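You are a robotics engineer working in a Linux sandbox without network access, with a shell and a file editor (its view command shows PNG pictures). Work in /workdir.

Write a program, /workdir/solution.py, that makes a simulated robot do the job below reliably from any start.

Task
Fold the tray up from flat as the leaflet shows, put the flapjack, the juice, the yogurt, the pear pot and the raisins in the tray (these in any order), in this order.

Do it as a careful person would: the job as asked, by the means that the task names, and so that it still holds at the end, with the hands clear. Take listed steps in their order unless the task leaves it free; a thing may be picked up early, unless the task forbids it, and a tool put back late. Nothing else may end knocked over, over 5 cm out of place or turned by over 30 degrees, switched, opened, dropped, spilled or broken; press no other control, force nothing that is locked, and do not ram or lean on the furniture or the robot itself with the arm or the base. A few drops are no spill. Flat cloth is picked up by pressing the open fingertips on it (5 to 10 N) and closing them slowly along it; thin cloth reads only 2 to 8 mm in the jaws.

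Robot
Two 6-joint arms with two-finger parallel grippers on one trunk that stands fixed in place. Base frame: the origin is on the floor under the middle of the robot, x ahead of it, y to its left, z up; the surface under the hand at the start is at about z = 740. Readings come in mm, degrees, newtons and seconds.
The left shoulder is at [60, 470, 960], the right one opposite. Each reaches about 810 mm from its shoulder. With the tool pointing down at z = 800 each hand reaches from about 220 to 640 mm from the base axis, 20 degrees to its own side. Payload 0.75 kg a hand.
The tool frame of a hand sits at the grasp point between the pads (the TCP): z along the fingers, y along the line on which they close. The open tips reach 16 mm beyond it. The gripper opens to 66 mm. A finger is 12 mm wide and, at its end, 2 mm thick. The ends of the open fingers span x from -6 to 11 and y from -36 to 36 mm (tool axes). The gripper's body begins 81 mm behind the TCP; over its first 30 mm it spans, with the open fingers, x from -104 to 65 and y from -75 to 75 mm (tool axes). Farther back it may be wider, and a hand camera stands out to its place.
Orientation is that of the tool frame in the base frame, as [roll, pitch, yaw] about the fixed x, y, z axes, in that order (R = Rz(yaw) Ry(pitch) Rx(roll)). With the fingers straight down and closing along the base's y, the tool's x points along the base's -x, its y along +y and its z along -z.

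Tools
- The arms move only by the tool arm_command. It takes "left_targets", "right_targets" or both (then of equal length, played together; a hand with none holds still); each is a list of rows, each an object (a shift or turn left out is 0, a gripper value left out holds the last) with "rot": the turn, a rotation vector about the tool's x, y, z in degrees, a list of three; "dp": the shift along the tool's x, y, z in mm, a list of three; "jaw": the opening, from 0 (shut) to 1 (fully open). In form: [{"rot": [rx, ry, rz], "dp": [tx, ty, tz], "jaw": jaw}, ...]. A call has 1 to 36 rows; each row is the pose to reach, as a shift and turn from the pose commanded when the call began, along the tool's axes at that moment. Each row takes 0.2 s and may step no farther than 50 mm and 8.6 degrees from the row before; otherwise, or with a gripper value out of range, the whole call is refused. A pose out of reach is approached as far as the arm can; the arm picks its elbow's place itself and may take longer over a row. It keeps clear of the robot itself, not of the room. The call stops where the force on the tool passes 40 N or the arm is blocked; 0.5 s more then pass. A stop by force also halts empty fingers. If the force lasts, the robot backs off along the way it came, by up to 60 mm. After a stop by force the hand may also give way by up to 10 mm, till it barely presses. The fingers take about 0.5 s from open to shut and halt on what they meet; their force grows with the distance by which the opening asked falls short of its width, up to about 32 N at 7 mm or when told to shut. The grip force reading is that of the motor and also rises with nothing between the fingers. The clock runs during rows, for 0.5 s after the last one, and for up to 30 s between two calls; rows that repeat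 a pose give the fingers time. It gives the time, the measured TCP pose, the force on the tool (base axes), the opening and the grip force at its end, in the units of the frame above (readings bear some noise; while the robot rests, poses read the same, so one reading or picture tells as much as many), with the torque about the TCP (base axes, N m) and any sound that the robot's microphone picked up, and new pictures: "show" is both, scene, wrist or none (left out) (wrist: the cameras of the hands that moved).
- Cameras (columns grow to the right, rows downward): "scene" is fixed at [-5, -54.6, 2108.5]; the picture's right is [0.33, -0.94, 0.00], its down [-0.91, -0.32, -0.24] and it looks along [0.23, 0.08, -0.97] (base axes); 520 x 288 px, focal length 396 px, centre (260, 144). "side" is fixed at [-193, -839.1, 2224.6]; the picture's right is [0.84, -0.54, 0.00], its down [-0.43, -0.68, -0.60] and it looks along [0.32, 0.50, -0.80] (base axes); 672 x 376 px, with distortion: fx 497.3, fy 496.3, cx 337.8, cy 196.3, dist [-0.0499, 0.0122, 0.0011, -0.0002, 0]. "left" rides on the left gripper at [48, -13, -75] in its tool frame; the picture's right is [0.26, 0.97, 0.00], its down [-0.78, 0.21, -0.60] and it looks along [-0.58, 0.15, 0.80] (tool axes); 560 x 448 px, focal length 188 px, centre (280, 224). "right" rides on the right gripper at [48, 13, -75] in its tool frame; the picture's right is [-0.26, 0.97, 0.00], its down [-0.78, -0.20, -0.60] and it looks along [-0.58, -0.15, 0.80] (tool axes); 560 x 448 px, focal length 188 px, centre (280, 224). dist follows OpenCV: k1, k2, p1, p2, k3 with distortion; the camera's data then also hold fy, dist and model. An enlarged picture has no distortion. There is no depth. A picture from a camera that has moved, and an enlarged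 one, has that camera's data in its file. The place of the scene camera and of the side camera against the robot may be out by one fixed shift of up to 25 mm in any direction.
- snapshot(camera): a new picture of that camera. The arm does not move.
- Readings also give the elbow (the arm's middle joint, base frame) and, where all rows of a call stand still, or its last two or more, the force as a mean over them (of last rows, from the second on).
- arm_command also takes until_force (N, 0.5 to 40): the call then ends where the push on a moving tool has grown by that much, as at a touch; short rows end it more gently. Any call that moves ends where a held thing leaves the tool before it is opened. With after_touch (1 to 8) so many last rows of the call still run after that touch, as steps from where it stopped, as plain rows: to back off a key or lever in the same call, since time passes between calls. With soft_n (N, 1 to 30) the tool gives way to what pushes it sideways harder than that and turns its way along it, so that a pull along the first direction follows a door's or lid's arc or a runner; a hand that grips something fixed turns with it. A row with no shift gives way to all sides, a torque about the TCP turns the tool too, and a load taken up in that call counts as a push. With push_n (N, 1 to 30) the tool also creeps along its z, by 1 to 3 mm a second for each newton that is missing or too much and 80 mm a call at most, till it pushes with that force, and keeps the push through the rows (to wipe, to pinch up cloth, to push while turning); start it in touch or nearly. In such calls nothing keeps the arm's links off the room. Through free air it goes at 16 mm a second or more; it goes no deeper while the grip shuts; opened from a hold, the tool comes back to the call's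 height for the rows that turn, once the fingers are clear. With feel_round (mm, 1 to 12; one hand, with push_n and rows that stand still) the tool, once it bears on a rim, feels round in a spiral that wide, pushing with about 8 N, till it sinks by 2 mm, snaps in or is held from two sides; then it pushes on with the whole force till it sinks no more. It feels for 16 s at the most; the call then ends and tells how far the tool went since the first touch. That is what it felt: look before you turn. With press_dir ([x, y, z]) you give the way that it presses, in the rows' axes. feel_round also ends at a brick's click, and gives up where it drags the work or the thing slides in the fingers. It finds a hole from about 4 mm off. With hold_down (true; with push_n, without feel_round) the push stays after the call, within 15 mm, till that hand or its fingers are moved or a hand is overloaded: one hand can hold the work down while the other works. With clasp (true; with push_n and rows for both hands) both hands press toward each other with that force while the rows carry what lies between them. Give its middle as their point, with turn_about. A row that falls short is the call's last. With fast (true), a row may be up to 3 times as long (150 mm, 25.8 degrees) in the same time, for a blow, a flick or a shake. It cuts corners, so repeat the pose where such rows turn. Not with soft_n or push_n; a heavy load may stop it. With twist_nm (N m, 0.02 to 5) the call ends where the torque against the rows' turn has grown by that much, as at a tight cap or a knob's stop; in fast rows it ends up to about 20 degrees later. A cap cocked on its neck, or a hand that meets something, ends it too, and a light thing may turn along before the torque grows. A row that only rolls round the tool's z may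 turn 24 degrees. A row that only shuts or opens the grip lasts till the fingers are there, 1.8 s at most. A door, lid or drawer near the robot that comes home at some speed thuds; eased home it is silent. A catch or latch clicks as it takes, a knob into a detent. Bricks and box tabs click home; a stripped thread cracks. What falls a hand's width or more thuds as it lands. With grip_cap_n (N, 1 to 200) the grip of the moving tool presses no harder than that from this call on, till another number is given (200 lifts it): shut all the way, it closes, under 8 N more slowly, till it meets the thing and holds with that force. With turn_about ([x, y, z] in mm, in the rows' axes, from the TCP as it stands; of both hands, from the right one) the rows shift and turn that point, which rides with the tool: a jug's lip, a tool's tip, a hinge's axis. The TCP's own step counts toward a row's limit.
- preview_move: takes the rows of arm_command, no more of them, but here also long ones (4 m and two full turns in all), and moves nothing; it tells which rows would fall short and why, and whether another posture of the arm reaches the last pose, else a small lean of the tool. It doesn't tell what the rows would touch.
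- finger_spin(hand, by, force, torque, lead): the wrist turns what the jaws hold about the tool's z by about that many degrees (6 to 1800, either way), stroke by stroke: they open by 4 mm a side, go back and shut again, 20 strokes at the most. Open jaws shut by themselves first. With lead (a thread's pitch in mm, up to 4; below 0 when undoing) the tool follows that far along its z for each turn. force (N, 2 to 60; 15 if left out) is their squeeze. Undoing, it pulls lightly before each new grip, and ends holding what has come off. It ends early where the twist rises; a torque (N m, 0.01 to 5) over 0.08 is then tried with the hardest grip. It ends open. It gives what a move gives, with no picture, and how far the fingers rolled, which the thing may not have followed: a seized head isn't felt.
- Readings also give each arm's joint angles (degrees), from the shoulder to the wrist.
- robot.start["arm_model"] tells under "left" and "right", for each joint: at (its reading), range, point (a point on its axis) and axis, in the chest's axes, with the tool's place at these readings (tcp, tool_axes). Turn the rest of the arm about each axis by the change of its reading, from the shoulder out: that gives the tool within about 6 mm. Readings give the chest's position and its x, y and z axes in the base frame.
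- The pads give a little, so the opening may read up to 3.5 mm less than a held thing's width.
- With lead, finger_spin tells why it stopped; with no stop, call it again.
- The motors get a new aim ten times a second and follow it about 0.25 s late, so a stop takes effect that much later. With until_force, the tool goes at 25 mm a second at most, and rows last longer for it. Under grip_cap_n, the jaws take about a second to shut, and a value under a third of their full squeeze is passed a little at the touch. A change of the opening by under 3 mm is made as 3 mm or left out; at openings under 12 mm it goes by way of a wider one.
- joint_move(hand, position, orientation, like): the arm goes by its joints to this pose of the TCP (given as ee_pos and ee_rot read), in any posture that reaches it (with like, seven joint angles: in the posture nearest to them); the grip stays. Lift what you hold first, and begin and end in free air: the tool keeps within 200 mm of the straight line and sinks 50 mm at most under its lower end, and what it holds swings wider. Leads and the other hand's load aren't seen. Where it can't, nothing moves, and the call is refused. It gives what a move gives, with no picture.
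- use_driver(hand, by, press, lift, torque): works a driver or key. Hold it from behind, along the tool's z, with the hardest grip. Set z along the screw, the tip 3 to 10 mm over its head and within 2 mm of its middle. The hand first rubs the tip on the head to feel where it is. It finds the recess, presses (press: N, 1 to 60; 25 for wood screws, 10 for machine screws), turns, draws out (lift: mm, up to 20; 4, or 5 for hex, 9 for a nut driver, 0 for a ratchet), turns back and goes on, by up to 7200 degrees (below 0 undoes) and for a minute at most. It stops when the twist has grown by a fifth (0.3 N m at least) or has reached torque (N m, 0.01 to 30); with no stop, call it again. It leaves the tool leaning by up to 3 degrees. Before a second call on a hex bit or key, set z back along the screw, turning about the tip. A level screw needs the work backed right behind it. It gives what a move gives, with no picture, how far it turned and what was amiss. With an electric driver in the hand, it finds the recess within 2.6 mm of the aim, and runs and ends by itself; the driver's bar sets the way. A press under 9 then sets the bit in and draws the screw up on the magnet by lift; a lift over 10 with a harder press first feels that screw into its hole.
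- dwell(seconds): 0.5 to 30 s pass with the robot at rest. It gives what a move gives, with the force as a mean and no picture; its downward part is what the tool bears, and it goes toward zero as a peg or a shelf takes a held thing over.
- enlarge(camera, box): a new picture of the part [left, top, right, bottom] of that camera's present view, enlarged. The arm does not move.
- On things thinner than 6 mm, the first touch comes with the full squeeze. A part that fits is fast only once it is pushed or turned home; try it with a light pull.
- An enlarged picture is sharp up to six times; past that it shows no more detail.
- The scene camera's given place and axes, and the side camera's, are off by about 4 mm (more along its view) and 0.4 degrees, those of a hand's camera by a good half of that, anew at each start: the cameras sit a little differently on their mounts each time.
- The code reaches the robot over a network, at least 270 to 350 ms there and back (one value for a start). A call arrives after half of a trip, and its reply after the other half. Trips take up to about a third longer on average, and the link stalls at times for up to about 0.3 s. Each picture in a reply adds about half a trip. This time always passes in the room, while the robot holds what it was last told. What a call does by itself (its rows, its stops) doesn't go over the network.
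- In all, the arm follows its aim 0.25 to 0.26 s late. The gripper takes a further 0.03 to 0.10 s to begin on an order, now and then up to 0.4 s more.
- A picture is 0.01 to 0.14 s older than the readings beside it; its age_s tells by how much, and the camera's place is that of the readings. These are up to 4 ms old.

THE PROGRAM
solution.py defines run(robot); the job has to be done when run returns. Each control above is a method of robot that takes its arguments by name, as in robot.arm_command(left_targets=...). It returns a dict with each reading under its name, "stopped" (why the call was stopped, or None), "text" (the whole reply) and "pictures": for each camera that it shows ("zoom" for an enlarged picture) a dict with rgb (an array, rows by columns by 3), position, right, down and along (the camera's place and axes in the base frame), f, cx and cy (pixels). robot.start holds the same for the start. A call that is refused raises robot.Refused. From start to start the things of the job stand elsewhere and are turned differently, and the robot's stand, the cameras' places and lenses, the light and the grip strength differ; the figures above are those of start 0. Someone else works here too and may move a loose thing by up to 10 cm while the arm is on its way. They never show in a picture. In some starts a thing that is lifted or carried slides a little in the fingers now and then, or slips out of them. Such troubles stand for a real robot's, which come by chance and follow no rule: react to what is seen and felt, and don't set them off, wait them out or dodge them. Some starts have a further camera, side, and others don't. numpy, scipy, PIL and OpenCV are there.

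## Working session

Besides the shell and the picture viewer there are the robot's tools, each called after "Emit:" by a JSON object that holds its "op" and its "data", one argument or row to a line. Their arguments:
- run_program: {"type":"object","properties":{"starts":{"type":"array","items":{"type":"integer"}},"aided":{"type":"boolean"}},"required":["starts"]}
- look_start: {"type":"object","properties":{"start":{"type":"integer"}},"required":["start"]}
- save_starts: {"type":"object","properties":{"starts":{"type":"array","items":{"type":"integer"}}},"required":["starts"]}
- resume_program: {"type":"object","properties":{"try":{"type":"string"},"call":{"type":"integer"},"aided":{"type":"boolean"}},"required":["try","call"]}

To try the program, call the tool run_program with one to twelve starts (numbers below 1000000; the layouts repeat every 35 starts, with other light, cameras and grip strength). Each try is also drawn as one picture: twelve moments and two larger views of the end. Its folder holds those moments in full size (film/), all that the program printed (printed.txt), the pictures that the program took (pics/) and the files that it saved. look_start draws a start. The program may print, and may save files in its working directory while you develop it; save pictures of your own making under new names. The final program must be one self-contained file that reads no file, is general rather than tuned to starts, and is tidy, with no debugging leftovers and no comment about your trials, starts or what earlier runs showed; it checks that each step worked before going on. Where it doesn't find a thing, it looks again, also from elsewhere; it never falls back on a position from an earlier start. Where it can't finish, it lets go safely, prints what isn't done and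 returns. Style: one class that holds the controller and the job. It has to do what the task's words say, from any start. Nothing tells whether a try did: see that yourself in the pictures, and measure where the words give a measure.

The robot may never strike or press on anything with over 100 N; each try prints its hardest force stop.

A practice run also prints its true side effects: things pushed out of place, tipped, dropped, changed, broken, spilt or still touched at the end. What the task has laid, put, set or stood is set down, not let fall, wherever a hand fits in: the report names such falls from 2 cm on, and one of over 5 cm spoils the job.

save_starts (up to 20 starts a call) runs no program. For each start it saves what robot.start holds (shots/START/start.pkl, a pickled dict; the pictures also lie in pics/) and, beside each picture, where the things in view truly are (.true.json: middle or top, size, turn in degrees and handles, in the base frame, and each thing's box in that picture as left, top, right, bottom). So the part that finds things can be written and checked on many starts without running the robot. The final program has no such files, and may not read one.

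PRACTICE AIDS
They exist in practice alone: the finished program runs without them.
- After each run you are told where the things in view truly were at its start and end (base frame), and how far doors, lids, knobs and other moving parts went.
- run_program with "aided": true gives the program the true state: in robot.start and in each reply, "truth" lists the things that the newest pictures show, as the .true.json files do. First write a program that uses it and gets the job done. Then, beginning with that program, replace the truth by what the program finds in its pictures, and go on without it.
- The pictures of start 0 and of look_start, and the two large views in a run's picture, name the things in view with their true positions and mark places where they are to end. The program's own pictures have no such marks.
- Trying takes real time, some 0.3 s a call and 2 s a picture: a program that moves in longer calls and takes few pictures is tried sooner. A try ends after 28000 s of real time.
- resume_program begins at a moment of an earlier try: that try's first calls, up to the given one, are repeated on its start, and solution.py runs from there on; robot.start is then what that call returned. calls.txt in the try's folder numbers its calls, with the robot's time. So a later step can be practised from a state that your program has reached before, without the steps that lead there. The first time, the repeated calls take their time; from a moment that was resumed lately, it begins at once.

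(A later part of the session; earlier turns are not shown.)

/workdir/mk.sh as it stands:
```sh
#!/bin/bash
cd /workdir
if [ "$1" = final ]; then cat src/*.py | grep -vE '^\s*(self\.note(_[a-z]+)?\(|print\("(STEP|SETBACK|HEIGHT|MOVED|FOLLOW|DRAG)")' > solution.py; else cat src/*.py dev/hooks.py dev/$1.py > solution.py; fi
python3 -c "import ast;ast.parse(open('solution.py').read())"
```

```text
truly, at the start (base frame, mm): tray middle [483.0, -32.0, 741.0], turned -88.0 degrees; flapjack middle [406.0, -369.0, 751.0], turned 130.0 degrees; tray inside top [487.0, -32.0, 743.0], turned -88.0 degrees; juice middle [372.0, 257.0, 792.0], turned 19.0 degrees; yogurt middle [612.0, -284.0, 783.0], turned -141.0 degrees; pear pot middle [333.0, -54.0, 764.0], turned 161.0 degrees; raisins middle [631.0, 182.0, 776.0], turned 12.0 degrees; tray left front ear middle [375.0, 108.0, 741.0], turned to 0.0 degrees (shut 90.0, open 0.0); tray front wall middle [380.0, -36.0, 741.0], turned to 0.0 degrees (shut 90.0, open 0.0); tray left outer wall middle [477.0, 108.0, 741.0], turned to 0.0 degrees (shut 90.0, open 0.0); tray left wall top middle [476.0, 138.0, 741.0], turned to 0.0 degrees (shut 90.0, open 0.0); tray left inner wall middle [475.0, 167.0, 741.0], turned to 0.0 degrees (shut 90.0, open 0.0); tray right front ear middle [387.0, -180.0, 741.0], turned to 0.0 degrees (shut 90.0, open 0.0); tray right inner wall middle [491.0, -231.0, 741.0], turned to 0.0 degrees (shut 90.0, open 0.0); tray right wall top middle [489.0, -202.0, 741.0], turned to 0.0 degrees (shut 90.0, open 0.0); tray right outer wall middle [488.0, -172.0, 741.0], turned to 0.0 degrees (shut 90.0, open 0.0)
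truly, at the end (base frame, mm): tray middle [391.0, -35.0, 741.0], turned -91.0 degrees; flapjack middle [389.0, -35.0, 754.0], turned 179.0 degrees; tray inside top [395.0, -35.0, 743.0], turned -91.0 degrees; juice middle [365.0, 21.0, 795.0], turned -1.0 degrees; yogurt middle [361.0, -88.0, 786.0], turned -142.0 degrees; pear pot middle [418.0, -86.0, 767.0], turned 119.0 degrees; raisins middle [423.0, 19.0, 779.0], turned -1.0 degrees; tray right wall top middle [389.0, -145.0, 794.0], turned to 90.3 degrees (shut 90.0, open 0.0); tray right outer wall middle [389.0, -148.0, 768.0], turned to 89.5 degrees (shut 90.0, open 0.0); tray right front ear middle [347.0, -144.0, 767.0], turned to 89.6 degrees (shut 90.0, open 0.0); tray right inner wall middle [389.0, -141.0, 768.0], turned to 88.9 degrees (shut 90.0, open 0.0); tray right back ear middle [431.0, -146.0, 767.0], turned to 89.6 degrees (shut 90.0, open 0.0); tray left wall top middle [393.0, 75.0, 794.0], turned to 90.4 degrees (shut 90.0, open 0.0); tray left front ear middle [351.0, 76.0, 767.0], turned to 89.6 degrees (shut 90.0, open 0.0); tray left outer wall middle [393.0, 79.0, 768.0], turned to 89.5 degrees (shut 90.0, open 0.0); tray left inner wall middle [393.0, 72.0, 768.0], turned to 88.8 degrees (shut 90.0, open 0.0)
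truly, parts that move: tray left front ear turns from 90 (shut) to 0 (open) degrees: 0 at the start, -48.4 to 138.8 on the way, 89.6 at the end; tray front wall turns from 90 (shut) to 0 (open) degrees: 0 at the start, 0 to 151.7 on the way, 89.4 at the end; tray left outer wall turns from 90 (shut) to 0 (open) degrees: 0 at the start, 0 to 90.6 on the way, 89.5 at the end; tray left wall top turns from 90 (shut) to 0 (open) degrees: 0 at the start, 0 to 98.2 on the way, 90.4 at the end; tray left inner wall turns from 90 (shut) to 0 (open) degrees: 0 at the start, 0 to 109.2 on the way, 88.8 at the end; tray right front ear turns from 90 (shut) to 0 (open) degrees: 0 at the start, -48.4 to 139.9 on the way, 89.6 at the end; tray right inner wall turns from 90 (shut) to 0 (open) degrees: 0 at the start, 0 to 110 on the way, 88.9 at the end; tray right wall top turns from 90 (shut) to 0 (open) degrees: 0 at the start, 0 to 99 on the way, 90.3 at the end

start 120: the program ran to its end; ended at 1169 s after 521 calls; force stops 0; side effects: none; picture: runs/081_start120/film.png
truly, at the start (base frame, mm): tray middle [326.0, -91.0, 741.0], turned -94.0 degrees; flapjack middle [516.0, -149.0, 751.0], turned -21.0 degrees; tray inside top [330.0, -92.0, 743.0], turned -94.0 degrees; juice middle [393.0, 282.0, 792.0], turned -75.0 degrees; yogurt middle [266.0, -418.0, 783.0], turned -125.0 degrees; pear pot middle [388.0, -432.0, 764.0], turned -44.0 degrees; raisins middle [208.0, 176.0, 776.0], turned -131.0 degrees; tray left outer wall middle [335.0, 48.0, 741.0], turned to 0.0 degrees (shut 90.0, open 0.0); tray left wall top middle [337.0, 78.0, 741.0], turned to 0.0 degrees (shut 90.0, open 0.0); tray left back ear middle [436.0, 46.0, 741.0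], turned to 0.0 degrees (shut 90.0, open 0.0); tray left inner wall middle [338.0, 107.0, 741.0], turned to 0.0 degrees (shut 90.0, open 0.0); tray left front ear middle [233.0, 59.0, 741.0], turned to 0.0 degrees (shut 90.0, open 0.0); tray back wall middle [429.0, -98.0, 741.0], turned to 0.0 degrees (shut 90.0, open 0.0); tray front wall middle [223.0, -85.0, 741.0], turned to 0.0 degrees (shut 90.0, open 0.0); tray right inner wall middle [313.0, -290.0, 741.0], turned to 0.0 degrees (shut 90.0, open 0.0); tray right wall top middle [315.0, -261.0, 741.0], turned to 0.0 degrees (shut 90.0, open 0.0)
truly, at the end (base frame, mm): tray middle [402.0, -34.0, 741.0], turned -90.0 degrees; flapjack middle [404.0, -36.0, 754.0], turned 0.0 degrees; tray inside top [406.0, -34.0, 743.0], turned -90.0 degrees; juice middle [371.0, 22.0, 795.0], turned -91.0 degrees; yogurt middle [368.0, -90.0, 786.0], turned -125.0 degrees; pear pot middle [427.0, -89.0, 767.0], turned -88.0 degrees; raisins middle [435.0, 22.0, 779.0], turned 180.0 degrees; tray right wall top middle [402.0, -144.0, 794.0], turned to 90.8 degrees (shut 90.0, open 0.0); tray right front ear middle [359.0, -143.0, 767.0], turned to 89.6 degrees (shut 90.0, open 0.0); tray right outer wall middle [402.0, -147.0, 768.0], turned to 89.5 degrees (shut 90.0, open 0.0); tray right inner wall middle [402.0, -140.0, 768.0], turned to 88.4 degrees (shut 90.0, open 0.0); tray right back ear middle [444.0, -144.0, 767.0], turned to 89.6 degrees (shut 90.0, open 0.0); tray left wall top middle [403.0, 76.0, 794.0], turned to 90.6 degrees (shut 90.0, open 0.0); tray left front ear middle [361.0, 77.0, 767.0], turned to 89.6 degrees (shut 90.0, open 0.0); tray left outer wall middle [403.0, 80.0, 768.0], turned to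 89.5 degrees (shut 90.0, open 0.0); tray left inner wall middle [403.0, 73.0, 768.0], turned to 88.6 degrees (shut 90.0, open 0.0)
truly, parts that move: tray left outer wall turns from 90 (shut) to 0 (open) degrees: 0 at the start, 0 to 90 on the way, 89.5 at the end; tray left wall top turns from 90 (shut) to 0 (open) degrees: 0 at the start, 0 to 98.5 on the way, 90.6 at the end; tray left back ear turns from 90 (shut) to 0 (open) degrees: 0 at the start, -48.6 to 135.9 on the way, 89.6 at the end; tray left inner wall turns from 90 (shut) to 0 (open) degrees: 0 at the start, 0 to 109.5 on the way, 88.6 at the end; tray left front ear turns from 90 (shut) to 0 (open) degrees: 0 at the start, -30 to 137.3 on the way, 89.6 at the end; tray back wall turns from 90 (shut) to 0 (open) degrees: 0 at the start, 0 to 152.1 on the way, 89.4 at the end; tray front wall turns from 90 (shut) to 0 (open) degrees: 0 at the start, 0 to 154 on the way, 89.4 at the end; tray right inner wall turns from 90 (shut) to 0 (open) degrees: 0 at the start, 0 to 109.5 on the way, 88.4 at the end

start 128: the program ran to its end; ended at 1261 s after 578 calls; force stops 0; side effects: none; picture: runs/081_start128/film.png
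truly, at the start (base frame, mm): tray middle [402.0, -79.0, 741.0], turned 139.0 degrees; flapjack middle [542.0, -415.0, 751.0], turned 174.0 degrees; tray inside top [399.0, -82.0, 743.0], turned 139.0 degrees; juice middle [473.0, 291.0, 792.0], turned -93.0 degrees; yogurt middle [330.0, -370.0, 783.0], turned -162.0 degrees; pear pot middle [334.0, -514.0, 764.0], turned -144.0 degrees; raisins middle [327.0, 307.0, 776.0], turned 113.0 degrees; tray left back ear middle [445.0, -251.0, 741.0], turned to 0.0 degrees (shut 90.0, open 0.0); tray back wall middle [335.0, -158.0, 741.0], turned to 0.0 degrees (shut 90.0, open 0.0); tray left outer wall middle [508.0, -171.0, 741.0], turned to 0.0 degrees (shut 90.0, open 0.0); tray left wall top middle [531.0, -191.0, 741.0], turned to 0.0 degrees (shut 90.0, open 0.0); tray left inner wall middle [553.0, -210.0, 741.0], turned to 0.0 degrees (shut 90.0, open 0.0); tray right wall top middle [274.0, 32.0, 741.0], turned to 0.0 degrees (shut 90.0, open 0.0); tray right outer wall middle [296.0, 12.0, 741.0], turned to 0.0 degrees (shut 90.0, open 0.0); tray right inner wall middle [251.0, 51.0, 741.0], turned to 0.0 degrees (shut 90.0, open 0.0); tray right front ear middle [360.0, 92.0, 741.0], turned to 0.0 degrees (shut 90.0, open 0.0)
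truly, at the end (base frame, mm): tray middle [396.0, -48.0, 741.0], turned 88.0 degrees; flapjack middle [398.0, -48.0, 754.0], turned 178.0 degrees; tray inside top [392.0, -47.0, 743.0], turned 88.0 degrees; juice middle [366.0, 10.0, 795.0], turned -92.0 degrees; yogurt middle [365.0, -101.0, 786.0], turned -162.0 degrees; pear pot middle [423.0, -104.0, 767.0], turned 171.0 degrees; raisins middle [428.0, 4.0, 779.0], turned 88.0 degrees; tray left wall top middle [393.0, -158.0, 794.0], turned to 90.0 degrees (shut 90.0, open 0.0); tray left outer wall middle [393.0, -161.0, 768.0], turned to 89.5 degrees (shut 90.0, open 0.0); tray left back ear middle [351.0, -156.0, 767.0], turned to 89.6 degrees (shut 90.0, open 0.0); tray left inner wall middle [393.0, -154.0, 768.0], turned to 89.2 degrees (shut 90.0, open 0.0); tray left front ear middle [435.0, -159.0, 767.0], turned to 89.6 degrees (shut 90.0, open 0.0); tray right wall top middle [399.0, 63.0, 794.0], turned to 91.7 degrees (shut 90.0, open 0.0); tray right back ear middle [357.0, 64.0, 767.0], turned to 89.6 degrees (shut 90.0, open 0.0); tray right outer wall middle [400.0, 66.0, 768.0], turned to 89.5 degrees (shut 90.0, open 0.0); tray right inner wall middle [399.0, 59.0, 768.0], turned to 87.5 degrees (shut 90.0, open 0.0)
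truly, parts that move: tray left back ear turns from 90 (shut) to 0 (open) degrees: 0 at the start, -43.2 to 139.7 on the way, 89.6 at the end; tray back wall turns from 90 (shut) to 0 (open) degrees: 0 at the start, 0 to 150.5 on the way, 89.4 at the end; tray left outer wall turns from 90 (shut) to 0 (open) degrees: 0 at the start, -0.3 to 90.5 on the way, 89.5 at the end; tray left wall top turns from 90 (shut) to 0 (open) degrees: 0 at the start, -0.1 to 99.3 on the way, 90 at the end; tray left inner wall turns from 90 (shut) to 0 (open) degrees: 0 at the start, 0 to 109.8 on the way, 89.2 at the end; tray right wall top turns from 90 (shut) to 0 (open) degrees: 0 at the start, 0 to 99.1 on the way, 91.7 at the end; tray right outer wall turns from 90 (shut) to 0 (open) degrees: 0 at the start, 0 to 90.8 on the way, 89.5 at the end; tray right inner wall turns from 90 (shut) to 0 (open) degrees: 0 at the start, 0 to 110.2 on the way, 87.5 at the end

start 131: the program ran to its end; ended at 1076 s after 490 calls; force stops 0; side effects: none; picture: runs/081_start131/film.png
truly, at the start (base frame, mm): tray middle [312.0, 46.0, 741.0], turned 121.0 degrees; flapjack middle [462.0, -390.0, 751.0], turned -115.0 degrees; tray inside top [309.0, 44.0, 743.0], turned 121.0 degrees; juice middle [256.0, 324.0, 792.0], turned -117.0 degrees; yogurt middle [373.0, -301.0, 783.0], turned -154.0 degrees; pear pot middle [247.0, -363.0, 764.0], turned 123.0 degrees; raisins middle [468.0, 292.0, 776.0], turned 138.0 degrees; tray left inner wall middle [414.0, -125.0, 741.0], turned to 0.0 degrees (shut 90.0, open 0.0); tray left wall top middle [399.0, -100.0, 741.0], turned to 0.0 degrees (shut 90.0, open 0.0); tray left back ear middle [299.0, -130.0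, 741.0], turned to 0.0 degrees (shut 90.0, open 0.0); tray left outer wall middle [384.0, -74.0, 741.0], turned to 0.0 degrees (shut 90.0, open 0.0); tray right front ear middle [326.0, 222.0, 741.0], turned to 0.0 degrees (shut 90.0, open 0.0); tray right outer wall middle [240.0, 166.0, 741.0], turned to 0.0 degrees (shut 90.0, open 0.0); tray front wall middle [401.0, 99.0, 741.0], turned to 0.0 degrees (shut 90.0, open 0.0); tray right wall top middle [225.0, 192.0, 741.0], turned to 0.0 degrees (shut 90.0, open 0.0); tray left front ear middle [474.0, -26.0, 741.0], turned to 0.0 degrees (shut 90.0, open 0.0)
truly, at the end (base frame, mm): tray middle [366.0, -41.0, 741.0], turned 92.0 degrees; flapjack middle [362.0, -41.0, 754.0], turned 179.0 degrees; tray inside top [362.0, -41.0, 743.0], turned 92.0 degrees; juice middle [334.0, 14.0, 795.0], turned -88.0 degrees; yogurt middle [336.0, -97.0, 786.0], turned -154.0 degrees; pear pot middle [398.0, -88.0, 767.0], turned 93.0 degrees; raisins middle [398.0, 14.0, 779.0], turned 92.0 degrees; tray left wall top middle [369.0, -151.0, 794.0], turned to 89.5 degrees (shut 90.0, open 0.0); tray left outer wall middle [369.0, -154.0, 768.0], turned to 89.5 degrees (shut 90.0, open 0.0); tray left back ear middle [326.0, -152.0, 767.0], turned to 89.6 degrees (shut 90.0, open 0.0); tray left inner wall middle [369.0, -147.0, 768.0], turned to 89.7 degrees (shut 90.0, open 0.0); tray left front ear middle [411.0, -150.0, 767.0], turned to 89.6 degrees (shut 90.0, open 0.0); tray right wall top middle [363.0, 69.0, 794.0], turned to 90.0 degrees (shut 90.0, open 0.0); tray right outer wall middle [363.0, 73.0, 768.0], turned to 89.5 degrees (shut 90.0, open 0.0); tray right back ear middle [320.0, 68.0, 767.0], turned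 to 89.6 degrees (shut 90.0, open 0.0); tray right inner wall middle [363.0, 66.0, 768.0], turned to 89.2 degrees (shut 90.0, open 0.0)
truly, parts that move: tray left inner wall turns from 90 (shut) to 0 (open) degrees: 0 at the start, 0 to 110.5 on the way, 89.7 at the end; tray left wall top turns from 90 (shut) to 0 (open) degrees: 0 at the start, 0 to 99.3 on the way, 89.5 at the end; tray left back ear turns from 90 (shut) to 0 (open) degrees: 0 at the start, -37.2 to 139.7 on the way, 89.6 at the end; tray left outer wall turns from 90 (shut) to 0 (open) degrees: 0 at the start, 0 to 90.5 on the way, 89.5 at the end; tray right front ear turns from 90 (shut) to 0 (open) degrees: 0 at the start, -27.9 to 138.3 on the way, 89.6 at the end; tray right outer wall turns from 90 (shut) to 0 (open) degrees: 0 at the start, 0 to 90.5 on the way, 89.5 at the end; tray front wall turns from 90 (shut) to 0 (open) degrees: 0 at the start, 0 to 146.5 on the way, 89.4 at the end; tray right wall top turns from 90 (shut) to 0 (open) degrees: 0 at the start, 0 to 98.2 on the way, 90 at the end

start 132: the program ran to its end; ended at 1207 s after 564 calls; force stops 2, the hardest at 43 N; side effects: none; picture: runs/081_start132/film.png
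truly, at the start (base frame, mm): tray middle [409.0, -243.0, 741.0], turned -57.0 degrees; flapjack middle [380.0, -602.0, 751.0], turned 102.0 degrees; tray inside top [413.0, -241.0, 743.0], turned -57.0 degrees; juice middle [230.0, 170.0, 792.0], turned -96.0 degrees; yogurt middle [260.0, -460.0, 783.0], turned -173.0 degrees; pear pot middle [370.0, -457.0, 764.0], turned 58.0 degrees; raisins middle [356.0, 271.0, 776.0], turned 121.0 degrees; tray left inner wall middle [301.0, -75.0, 741.0], turned to 0.0 degrees (shut 90.0, open 0.0); tray left wall top middle [317.0, -100.0, 741.0], turned to 0.0 degrees (shut 90.0, open 0.0); tray left outer wall middle [333.0, -125.0, 741.0], turned to 0.0 degrees (shut 90.0, open 0.0); tray front wall middle [323.0, -299.0, 741.0], turned to 0.0 degrees (shut 90.0, open 0.0); tray left back ear middle [416.0, -66.0, 741.0], turned to 0.0 degrees (shut 90.0, open 0.0); tray right front ear middle [402.0, -419.0, 741.0], turned to 0.0 degrees (shut 90.0, open 0.0); tray left front ear middle [245.0, -177.0, 741.0], turned to 0.0 degrees (shut 90.0, open 0.0); tray right outer wall middle [485.0, -360.0, 741.0], turned to 0.0 degrees (shut 90.0, open 0.0); tray right wall top middle [501.0, -385.0, 741.0], turned to 0.0 degrees (shut 90.0, open 0.0)
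truly, at the end (base frame, mm): tray middle [395.0, -45.0, 741.0], turned -88.0 degrees; flapjack middle [397.0, -45.0, 754.0], turned -177.0 degrees; tray inside top [399.0, -45.0, 743.0], turned -88.0 degrees; juice middle [359.0, 10.0, 795.0], turned -87.0 degrees; yogurt middle [362.0, -100.0, 786.0], turned -173.0 degrees; pear pot middle [423.0, -99.0, 767.0], turned 14.0 degrees; raisins middle [426.0, 10.0, 779.0], turned 92.0 degrees; tray right wall top middle [400.0, -156.0, 794.0], turned to 91.2 degrees (shut 90.0, open 0.0); tray right front ear middle [358.0, -157.0, 767.0], turned to 89.6 degrees (shut 90.0, open 0.0); tray right outer wall middle [400.0, -159.0, 768.0], turned to 89.5 degrees (shut 90.0, open 0.0); tray right inner wall middle [400.0, -152.0, 768.0], turned to 88.0 degrees (shut 90.0, open 0.0); tray right back ear middle [442.0, -154.0, 767.0], turned to 89.6 degrees (shut 90.0, open 0.0); tray left wall top middle [390.0, 65.0, 794.0], turned to 91.1 degrees (shut 90.0, open 0.0); tray left outer wall middle [390.0, 68.0, 768.0], turned to 89.5 degrees (shut 90.0, open 0.0); tray left front ear middle [348.0, 63.0, 767.0], turned to 89.6 degrees (shut 90.0, open 0.0); tray left inner wall middle [391.0, 61.0, 768.0], turned to 88.1 degrees (shut 90.0, open 0.0)
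truly, parts that move: tray left inner wall turns from 90 (shut) to 0 (open) degrees: 0 at the start, 0 to 109.2 on the way, 88.1 at the end; tray left wall top turns from 90 (shut) to 0 (open) degrees: 0 at the start, 0 to 98.4 on the way, 91.1 at the end; tray left outer wall turns from 90 (shut) to 0 (open) degrees: 0 at the start, 0 to 90.5 on the way, 89.5 at the end; tray front wall turns from 90 (shut) to 0 (open) degrees: 0 at the start, 0 to 155 on the way, 89.4 at the end; tray left back ear turns from 90 (shut) to 0 (open) degrees: 0 at the start, -36.9 to 139.4 on the way, 89.6 at the end; tray right front ear turns from 90 (shut) to 0 (open) degrees: 0 at the start, -59.8 to 142.7 on the way, 89.6 at the end; tray left front ear turns from 90 (shut) to 0 (open) degrees: 0 at the start, -59.8 to 139.5 on the way, 89.6 at the end; tray right outer wall turns from 90 (shut) to 0 (open) degrees: 0 at the start, 0 to 90.5 on the way, 89.5 at the end

start 133: the program ran to its end; ended at 1113 s after 514 calls; force stops 0; side effects: none; picture: runs/081_start133/film.png
truly, at the start (base frame, mm): tray middle [427.0, -76.0, 741.0], turned -98.0 degrees; flapjack middle [416.0, -440.0, 751.0], turned -109.0 degrees; tray inside top [431.0, -77.0, 743.0], turned -98.0 degrees; juice middle [307.0, 143.0, 792.0], turned -55.0 degrees; yogurt middle [473.0, -553.0, 783.0], turned -52.0 degrees; pear pot middle [626.0, -411.0, 764.0], turned -124.0 degrees; raisins middle [410.0, 251.0, 776.0], turned -27.0 degrees; tray right front ear middle [306.0, -205.0, 741.0], turned to 0.0 degrees (shut 90.0, open 0.0); tray right inner wall middle [399.0, -273.0, 741.0], turned to 0.0 degrees (shut 90.0, open 0.0); tray right wall top middle [403.0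, -244.0, 741.0], turned to 0.0 degrees (shut 90.0, open 0.0); tray right outer wall middle [407.0, -215.0, 741.0], turned to 0.0 degrees (shut 90.0, open 0.0); tray left front ear middle [346.0, 81.0, 741.0], turned to 0.0 degrees (shut 90.0, open 0.0); tray right back ear middle [507.0, -233.0, 741.0], turned to 0.0 degrees (shut 90.0, open 0.0); tray front wall middle [325.0, -62.0, 741.0], turned to 0.0 degrees (shut 90.0, open 0.0); tray left outer wall middle [446.0, 63.0, 741.0], turned to 0.0 degrees (shut 90.0, open 0.0); tray left wall top middle [450.0, 92.0, 741.0], turned to 0.0 degrees (shut 90.0, open 0.0)
truly, at the end (base frame, mm): tray middle [386.0, -36.0, 741.0], turned -94.0 degrees; flapjack middle [383.0, -34.0, 754.0], turned 176.0 degrees; tray inside top [390.0, -37.0, 743.0], turned -94.0 degrees; juice middle [352.0, 22.0, 795.0], turned -94.0 degrees; yogurt middle [353.0, -90.0, 786.0], turned -49.0 degrees; pear pot middle [415.0, -89.0, 767.0], turned -94.0 degrees; raisins middle [419.0, 15.0, 779.0], turned -4.0 degrees; tray right wall top middle [378.0, -146.0, 794.0], turned to 89.2 degrees (shut 90.0, open 0.0); tray right outer wall middle [378.0, -150.0, 768.0], turned to 89.5 degrees (shut 90.0, open 0.0); tray right front ear middle [336.0, -143.0, 767.0], turned to 89.6 degrees (shut 90.0, open 0.0); tray right inner wall middle [378.0, -143.0, 768.0], turned to 90.0 degrees (shut 90.0, open 0.0); tray right back ear middle [420.0, -149.0, 767.0], turned to 89.6 degrees (shut 90.0, open 0.0); tray left wall top middle [394.0, 74.0, 794.0], turned to 90.7 degrees (shut 90.0, open 0.0); tray left front ear middle [352.0, 77.0, 767.0], turned to 89.6 degrees (shut 90.0, open 0.0); tray left outer wall middle [395.0, 77.0, 768.0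], turned to 89.5 degrees (shut 90.0, open 0.0); tray left inner wall middle [394.0, 70.0, 768.0], turned to 88.5 degrees (shut 90.0, open 0.0)
truly, parts that move: tray right front ear turns from 90 (shut) to 0 (open) degrees: 0 at the start, -46.8 to 140.5 on the way, 89.6 at the end; tray right inner wall turns from 90 (shut) to 0 (open) degrees: 0 at the start, 0 to 109.2 on the way, 90 at the end; tray right wall top turns from 90 (shut) to 0 (open) degrees: 0 at the start, 0 to 99.3 on the way, 89.2 at the end; tray right outer wall turns from 90 (shut) to 0 (open) degrees: 0 at the start, -0.2 to 90.4 on the way, 89.5 at the end; tray left front ear turns from 90 (shut) to 0 (open) degrees: 0 at the start, -23.8 to 139.8 on the way, 89.6 at the end; tray right back ear turns from 90 (shut) to 0 (open) degrees: 0 at the start, -36.7 to 138.6 on the way, 89.6 at the end; tray front wall turns from 90 (shut) to 0 (open) degrees: 0 at the start, 0 to 151.3 on the way, 89.4 at the end; tray left outer wall turns from 90 (shut) to 0 (open) degrees: 0 at the start, 0 to 90.6 on the way, 89.5 at the end

start 134: the program ran to its end; ended at 843 s after 372 calls; force stops 0; side effects: none; picture: runs/081_start134/film.png
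truly, at the start (base frame, mm): tray middle [452.0, -85.0, 741.0], turned -84.0 degrees; flapjack middle [586.0, -369.0, 751.0], turned 67.0 degrees; tray inside top [456.0, -85.0, 743.0], turned -84.0 degrees; juice middle [607.0, 260.0, 792.0], turned 30.0 degrees; yogurt middle [689.0, -225.0, 783.0], turned -146.0 degrees; pear pot middle [366.0, -298.0, 764.0], turned -88.0 degrees; raisins middle [362.0, 374.0, 776.0], turned 109.0 degrees; tray left front ear middle [336.0, 48.0, 741.0], turned to 0.0 degrees (shut 90.0, open 0.0); tray left inner wall middle [432.0, 113.0, 741.0], turned to 0.0 degrees (shut 90.0, open 0.0); tray left wall top middle [435.0, 84.0, 741.0], turned to 0.0 degrees (shut 90.0, open 0.0); tray left outer wall middle [438.0, 54.0, 741.0], turned to 0.0 degrees (shut 90.0, open 0.0); tray right front ear middle [365.0, -239.0, 741.0], turned to 0.0 degrees (shut 90.0, open 0.0); tray right outer wall middle [466.0, -224.0, 741.0], turned to 0.0 degrees (shut 90.0, open 0.0); tray front wall middle [349.0, -95.0, 741.0], turned to 0.0 degrees (shut 90.0, open 0.0); tray right wall top middle [469.0, -254.0, 741.0], turned to 0.0 degrees (shut 90.0, open 0.0); tray right inner wall middle [472.0, -283.0, 741.0], turned to 0.0 degrees (shut 90.0, open 0.0)
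truly, at the end (base frame, mm): tray middle [395.0, -45.0, 741.0], turned -94.0 degrees; flapjack middle [497.0, -434.0, 751.0], turned 67.0 degrees; tray inside top [399.0, -45.0, 743.0], turned -94.0 degrees; juice middle [510.0, 382.0, 792.0], turned 30.0 degrees; yogurt middle [689.0, -225.0, 783.0], turned -146.0 degrees; pear pot middle [319.0, -437.0, 764.0], turned -89.0 degrees; raisins middle [412.0, 465.0, 776.0], turned 109.0 degrees; tray right inner wall middle [381.0, -243.0, 742.0], turned to -0.0 degrees (shut 90.0, open 0.0); tray right wall top middle [383.0, -214.0, 742.0], turned to 0.9 degrees (shut 90.0, open 0.0); tray right front ear middle [340.0, -157.0, 771.0], turned to 79.6 degrees (shut 90.0, open 0.0); tray right outer wall middle [385.0, -184.0, 742.0], turned to 0.1 degrees (shut 90.0, open 0.0); tray right back ear middle [435.0, -165.0, 773.0], turned to 77.8 degrees (shut 90.0, open 0.0); tray left inner wall middle [405.0, 105.0, 814.0], turned to 29.0 degrees (shut 90.0, open 0.0); tray left wall top middle [405.0, 104.0, 785.0], turned to 11.5 degrees (shut 90.0, open 0.0); tray left outer wall middle [403.0, 86.0, 762.0], turned to 50.3 degrees (shut 90.0, open 0.0); tray left front ear middle [356.0, 74.0, 771.0], turned to 80.8 degrees (shut 90.0, open 0.0)
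truly, parts that move: tray left front ear turns from 90 (shut) to 0 (open) degrees: 0 at the start, -26.3 to 137.9 on the way, 80.8 at the end; tray left inner wall turns from 90 (shut) to 0 (open) degrees: 0 at the start, 0 to 60.3 on the way, 29 at the end; tray left wall top turns from 90 (shut) to 0 (open) degrees: 0 at the start, 0 to 29.2 on the way, 11.5 at the end; tray left outer wall turns from 90 (shut) to 0 (open) degrees: 0 at the start, 0 to 90.6 on the way, 50.3 at the end; tray right front ear turns from 90 (shut) to 0 (open) degrees: 0 at the start, -50.6 to 141.7 on the way, 79.6 at the end; tray right outer wall turns from 90 (shut) to 0 (open) degrees: 0 at the start, 0 to 0.6 on the way, 0.1 at the end; tray front wall turns from 90 (shut) to 0 (open) degrees: 0 at the start, 0 to 152.3 on the way, 81.6 at the end; tray right wall top turns from 90 (shut) to 0 (open) degrees: 0 at the start, 0 to 1 on the way, 0.9 at the end
Not done: folding the tray up, putting the flapjack in the tray, putting the pear pot in the tray, putting the raisins in the tray, putting the yogurt in the tray, putting the juice in the tray. The last trouble: a fold does not succeed (lock end, left hand).

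start 136: the program ran to its end; ended at 1093 s after 478 calls; force stops 0; side effects: none; picture: runs/081_start136/film.png
truly, at the start (base frame, mm): tray middle [396.0, -55.0, 741.0], turned -91.0 degrees; flapjack middle [475.0, -439.0, 751.0], turned 65.0 degrees; tray inside top [400.0, -55.0, 743.0], turned -91.0 degrees; juice middle [430.0, 334.0, 792.0], turned 59.0 degrees; yogurt middle [352.0, -473.0, 783.0], turned -104.0 degrees; pear pot middle [301.0, -353.0, 764.0], turned -169.0 degrees; raisins middle [366.0, 260.0, 776.0], turned 171.0 degrees; tray left outer wall middle [399.0, 85.0, 741.0], turned to 0.0 degrees (shut 90.0, open 0.0); tray left front ear middle [297.0, 91.0, 741.0], turned to 0.0 degrees (shut 90.0, open 0.0); tray left wall top middle [399.0, 115.0, 741.0], turned to 0.0 degrees (shut 90.0, open 0.0); tray left inner wall middle [400.0, 144.0, 741.0], turned to 0.0 degrees (shut 90.0, open 0.0); tray front wall middle [293.0, -53.0, 741.0], turned to 0.0 degrees (shut 90.0, open 0.0); tray left back ear middle [500.0, 87.0, 741.0], turned to 0.0 degrees (shut 90.0, open 0.0); tray back wall middle [499.0, -57.0, 741.0], turned to 0.0 degrees (shut 90.0, open 0.0); tray right wall top middle [392.0, -225.0, 741.0], turned to 0.0 degrees (shut 90.0, open 0.0); tray right inner wall middle [392.0, -254.0, 741.0], turned to 0.0 degrees (shut 90.0, open 0.0)
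truly, at the end (base frame, mm): tray middle [392.0, -45.0, 741.0], turned -93.0 degrees; flapjack middle [392.0, -45.0, 754.0], turned -2.0 degrees; tray inside top [396.0, -45.0, 743.0], turned -93.0 degrees; juice middle [366.0, 15.0, 795.0], turned 88.0 degrees; yogurt middle [359.0, -99.0, 786.0], turned -105.0 degrees; pear pot middle [420.0, -94.0, 767.0], turned -168.0 degrees; raisins middle [428.0, 10.0, 779.0], turned 177.0 degrees; tray right wall top middle [387.0, -155.0, 794.0], turned to 90.1 degrees (shut 90.0, open 0.0); tray right outer wall middle [387.0, -158.0, 768.0], turned to 89.5 degrees (shut 90.0, open 0.0); tray right front ear middle [344.0, -153.0, 767.0], turned to 89.6 degrees (shut 90.0, open 0.0); tray right inner wall middle [387.0, -151.0, 768.0], turned to 89.1 degrees (shut 90.0, open 0.0); tray right back ear middle [429.0, -157.0, 767.0], turned to 89.6 degrees (shut 90.0, open 0.0); tray left wall top middle [397.0, 65.0, 794.0], turned to 90.8 degrees (shut 90.0, open 0.0); tray left front ear middle [354.0, 67.0, 767.0], turned to 89.6 degrees (shut 90.0, open 0.0); tray left outer wall middle [397.0, 69.0, 768.0], turned to 89.5 degrees (shut 90.0, open 0.0); tray left inner wall middle [397.0, 62.0, 768.0], turned to 88.5 degrees (shut 90.0, open 0.0)
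truly, parts that move: tray left outer wall turns from 90 (shut) to 0 (open) degrees: 0 at the start, 0 to 90.7 on the way, 89.5 at the end; tray left front ear turns from 90 (shut) to 0 (open) degrees: 0 at the start, -22.2 to 137 on the way, 89.6 at the end; tray left wall top turns from 90 (shut) to 0 (open) degrees: 0 at the start, 0 to 99.2 on the way, 90.8 at the end; tray left inner wall turns from 90 (shut) to 0 (open) degrees: 0 at the start, 0 to 108.9 on the way, 88.5 at the end; tray front wall turns from 90 (shut) to 0 (open) degrees: 0 at the start, -0.1 to 150.6 on the way, 89.4 at the end; tray left back ear turns from 90 (shut) to 0 (open) degrees: 0 at the start, -44 to 138.9 on the way, 89.6 at the end; tray back wall turns from 90 (shut) to 0 (open) degrees: 0 at the start, 0 to 150.7 on the way, 89.4 at the end; tray right wall top turns from 90 (shut) to 0 (open) degrees: 0 at the start, 0 to 99.4 on the way, 90.1 at the end

start 137: the program ran to its end; ended at 1203 s after 539 calls; force stops 0; side effects: none; picture: runs/081_start137/film.png
truly, at the start (base frame, mm): tray middle [285.0, -130.0, 741.0], turned -73.0 degrees; flapjack middle [539.0, -403.0, 751.0], turned 31.0 degrees; tray inside top [288.0, -129.0, 743.0], turned -73.0 degrees; juice middle [392.0, 244.0, 792.0], turned 32.0 degrees; yogurt middle [213.0, -368.0, 783.0], turned -95.0 degrees; pear pot middle [288.0, -408.0, 764.0], turned 90.0 degrees; raisins middle [526.0, 3.0, 776.0], turned -126.0 degrees; tray right inner wall middle [342.0, -320.0, 741.0], turned to 0.0 degrees (shut 90.0, open 0.0); tray right wall top middle [334.0, -292.0, 741.0], turned to 0.0 degrees (shut 90.0, open 0.0); tray right outer wall middle [325.0, -264.0,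 741.0], turned to 0.0 degrees (shut 90.0, open 0.0); tray right back ear middle [424.0, -238.0, 741.0], turned to 0.0 degrees (shut 90.0, open 0.0); tray right front ear middle [229.0, -297.0, 741.0], turned to 0.0 degrees (shut 90.0, open 0.0); disposables pack middle [764.0, 440.0, 810.0], turned -100.0 degrees; tray back wall middle [383.0, -100.0, 741.0], turned to 0.0 degrees (shut 90.0, open 0.0); tray front wall middle [186.0, -159.0, 741.0], turned to 0.0 degrees (shut 90.0, open 0.0)
truly, at the end (base frame, mm): tray middle [400.0, -36.0, 741.0], turned -93.0 degrees; flapjack middle [396.0, -36.0, 754.0], turned -4.0 degrees; tray inside top [404.0, -37.0, 743.0], turned -93.0 degrees; juice middle [434.0, 17.0, 795.0], turned -3.0 degrees; yogurt middle [371.0, 22.0, 786.0], turned -155.0 degrees; pear pot middle [425.0, -86.0, 767.0], turned 46.0 degrees; raisins middle [361.0, -92.0, 779.0], turned -93.0 degrees; tray right wall top middle [395.0, -147.0, 794.0], turned to 91.2 degrees (shut 90.0, open 0.0); tray right outer wall middle [394.0, -150.0, 768.0], turned to 89.5 degrees (shut 90.0, open 0.0); tray right front ear middle [352.0, -144.0, 767.0], turned to 89.6 degrees (shut 90.0, open 0.0); tray right inner wall middle [395.0, -143.0, 768.0], turned to 88.0 degrees (shut 90.0, open 0.0); tray right back ear middle [437.0, -149.0, 767.0], turned to 89.6 degrees (shut 90.0, open 0.0); tray left wall top middle [406.0, 74.0, 794.0], turned to 90.2 degrees (shut 90.0, open 0.0); tray left outer wall middle [406.0, 77.0, 768.0], turned to 89.5 degrees (shut 90.0, open 0.0); tray left inner wall middle [406.0, 70.0, 768.0], turned to 89.0 degrees (shut 90.0, open 0.0); tray left back ear middle [449.0, 71.0, 767.0], turned to 89.6 degrees (shut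 90.0, open 0.0)
truly, parts that move: tray right inner wall turns from 90 (shut) to 0 (open) degrees: 0 at the start, 0 to 109.4 on the way, 88 at the end; tray right wall top turns from 90 (shut) to 0 (open) degrees: 0 at the start, 0 to 99.4 on the way, 91.2 at the end; tray right outer wall turns from 90 (shut) to 0 (open) degrees: 0 at the start, 0 to 90.5 on the way, 89.5 at the end; tray right back ear turns from 90 (shut) to 0 (open) degrees: 0 at the start, -36.7 to 140.6 on the way, 89.6 at the end; tray right front ear turns from 90 (shut) to 0 (open) degrees: 0 at the start, -39.1 to 139.6 on the way, 89.6 at the end; tray back wall turns from 90 (shut) to 0 (open) degrees: 0 at the start, 0 to 146.7 on the way, 89.4 at the end; tray front wall turns from 90 (shut) to 0 (open) degrees: 0 at the start, 0 to 149.3 on the way, 89.4 at the end; tray left outer wall turns from 90 (shut) to 0 (open) degrees: 0 at the start, 0 to 90.3 on the way, 89.5 at the end
```

```bash
cd /workdir; cp solution.py dev/final_081.py; ls runs/081_start134 runs/081_start134/film; ls runs/081_start134/pics | tail -40 | tr '\n' ' '; sed -n 240,372p runs/081_start134/calls.txt | cut -c1-150 | awk 'NR<50'; grep -n -i "stop" runs/081_start132/calls.txt | cut -c1-300
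```

```text
runs/081_start134:
calls.txt
film
film.png
pics
printed.txt
solution.py

runs/081_start134/film:
00_0s.png
01_35s.png
02_62s.png
03_103s.png
04_144s.png
05_201s.png
06_248s.png
07_364s.png
08_506s.png
09_667s.png
10_744s.png
11_843s.png
380_left.json 380_left.png 382_left.json 382_left.png 384_left.json 384_left.png 386_left.json 386_left.png 388_left.json 388_left.png 390_left.json 390_left.png 392_left.json 392_left.png 394_left.json 394_left.png 397_left.json 397_left.png 399_left.json 399_left.png 401_left.json 401_left.png 403_left.json 403_left.png 405_left.json 405_left.png 407_left.json 407_left.png 409_left.json 409_left.png 411_left.json 411_left.png 413_left.json 413_left.png 415_left.json 415_left.png 418_left.json 418_left.png 420_left.json 420_left.png 240 515.6 s snapshot
241 518.2 s joint_move
242 518.6 s snapshot
243 521.3 s joint_move
244 521.7 s snapshot
245 530.5 s arm_command
246 538.7 s arm_command
247 541.5 s dwell
248 544.2 s arm_command
249 545.9 s arm_command
250 547.8 s joint_move
251 548.1 s snapshot
252 550.8 s joint_move
253 551.2 s snapshot
254 553.9 s joint_move
255 554.2 s snapshot
256 561.5 s arm_command
257 563.2 s arm_command
258 565.5 s joint_move
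259 567.7 s joint_move
260 569.7 s arm_command
261 572.0 s arm_command
262 574.8 s joint_move
263 575.1 s snapshot
264 578.0 s joint_move
265 578.4 s snapshot
266 581.0 s joint_move
267 581.4 s snapshot
268 590.1 s arm_command
269 598.6 s arm_command
270 601.4 s dwell
271 604.1 s arm_command
272 605.8 s arm_command
273 608.0 s joint_move
274 608.4 s snapshot
275 611.3 s joint_move
276 611.6 s snapshot
277 614.2 s joint_move
278 614.6 s snapshot
279 623.5 s arm_command
280 631.8 s arm_command
281 634.7 s dwell
282 637.3 s arm_command
283 639.0 s arm_command
284 641.1 s joint_move
285 641.4 s snapshot
286 644.3 s joint_move
287 644.7 s snapshot
288 647.3 s joint_move
```

View /workdir/runs/081_start134/film.png

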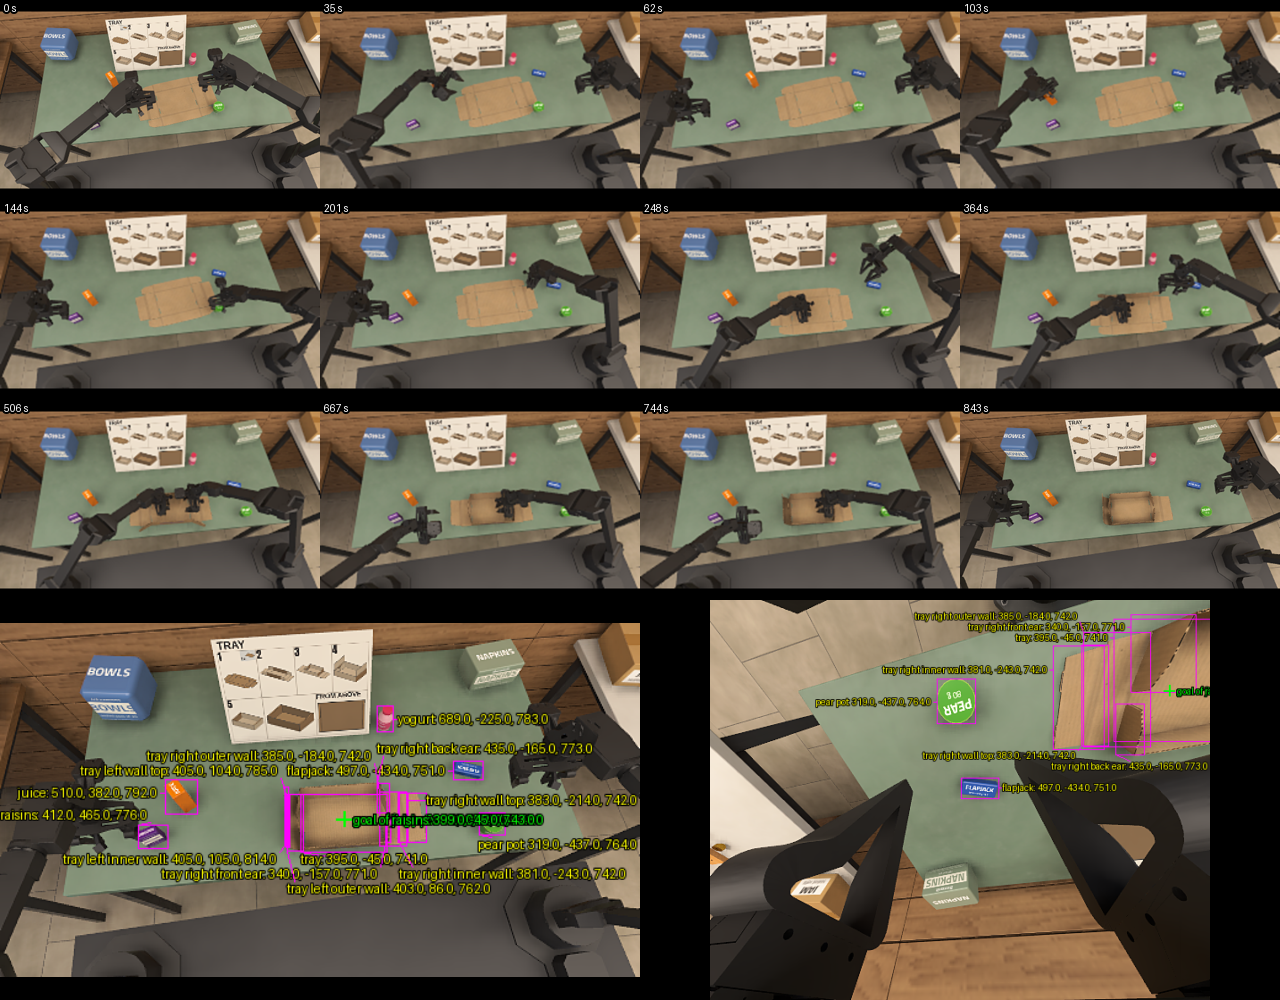

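```bash
cd /workdir && sed -n 288,372p runs/081_start134/calls.txt | awk '{printf "%s:%s:%s  ",$1,$2,substr($4,1,4)} END{print ""}'; cat runs/081_start134/printed.txt; grep -v "snapshot\|arm_command$\|joint_move$\|dwell$" runs/081_start132/calls.txt | head; ls runs/081_start134/pics | wc -l; cat runs/081_start134/pics/420_left.json
```

```text
288:647.3:join  289:647.7:snap  290:653.9:arm_  291:657.0:arm_  292:660.7:arm_  293:662.5:arm_  294:664.2:arm_  295:667.1:join  296:667.4:snap  297:670.3:join  298:670.7:snap  299:673.3:join  300:673.6:snap  301:680.0:arm_  302:681.7:arm_  303:684.5:arm_  304:686.6:arm_  305:689.7:arm_  306:692.4:arm_  307:698.2:dwel  308:701.5:arm_  309:704.0:join  310:704.3:snap  311:707.3:join  312:707.6:snap  313:710.2:join  314:710.6:snap  315:717.2:join  316:717.6:snap  317:720.5:join  318:720.9:snap  319:723.5:join  320:723.9:snap  321:730.7:join  322:731.1:snap  323:734.0:join  324:734.4:snap  325:737.0:join  326:737.3:snap  327:744.0:join  328:744.3:snap  329:747.2:join  330:747.6:snap  331:750.2:join  332:750.5:snap  333:757.2:join  334:757.5:snap  335:760.5:join  336:760.8:snap  337:763.4:join  338:763.8:snap  339:770.5:join  340:770.9:snap  341:773.8:join  342:774.2:snap  343:776.8:join  344:777.1:snap  345:783.7:join  346:784.1:snap  347:787.0:join  348:787.4:snap  349:790.0:join  350:790.3:snap  351:797.0:join  352:797.4:snap  353:800.3:join  354:800.7:snap  355:803.4:join  356:803.7:snap  357:810.3:join  358:810.7:snap  359:813.6:join  360:814.0:snap  361:816.6:join  362:817.0:snap  363:823.6:join  364:824.0:snap  365:826.9:join  366:827.3:snap  367:829.9:join  368:830.3:snap  369:837.0:arm_  370:838.7:arm_  371:841.3:join  372:843.2:join  
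Not done: folding the tray up, putting the flapjack in the tray, putting the pear pot in the tray, putting the raisins in the tray, putting the yogurt in the tray, putting the juice in the tray. The last trouble: a fold does not succeed (lock end, left hand).
222
{"position": [365.3, 120.0, 1033.0], "right": [-0.1618, 0.9719, -0.1711], "down": [0.8275, 0.2281, 0.5131], "along": [0.5377, -0.0585, -0.8411], "f": 188.5, "cx": 280.0, "cy": 224.0, "age_s": 0.024}
```

```bash
cd /workdir && python3 -c "
import cv2,glob,numpy as np
f=sorted(glob.glob('runs/081_start134/pics/*_left.png'))
ims=[cv2.imread(x) for x in f[-33:-30]+f[-3:]]
cv2.imwrite('v/m.png',np.vstack([np.hstack(ims[:3]),np.hstack(ims[3:])]))"; ./mk.sh all
```

```text
(no output)
```

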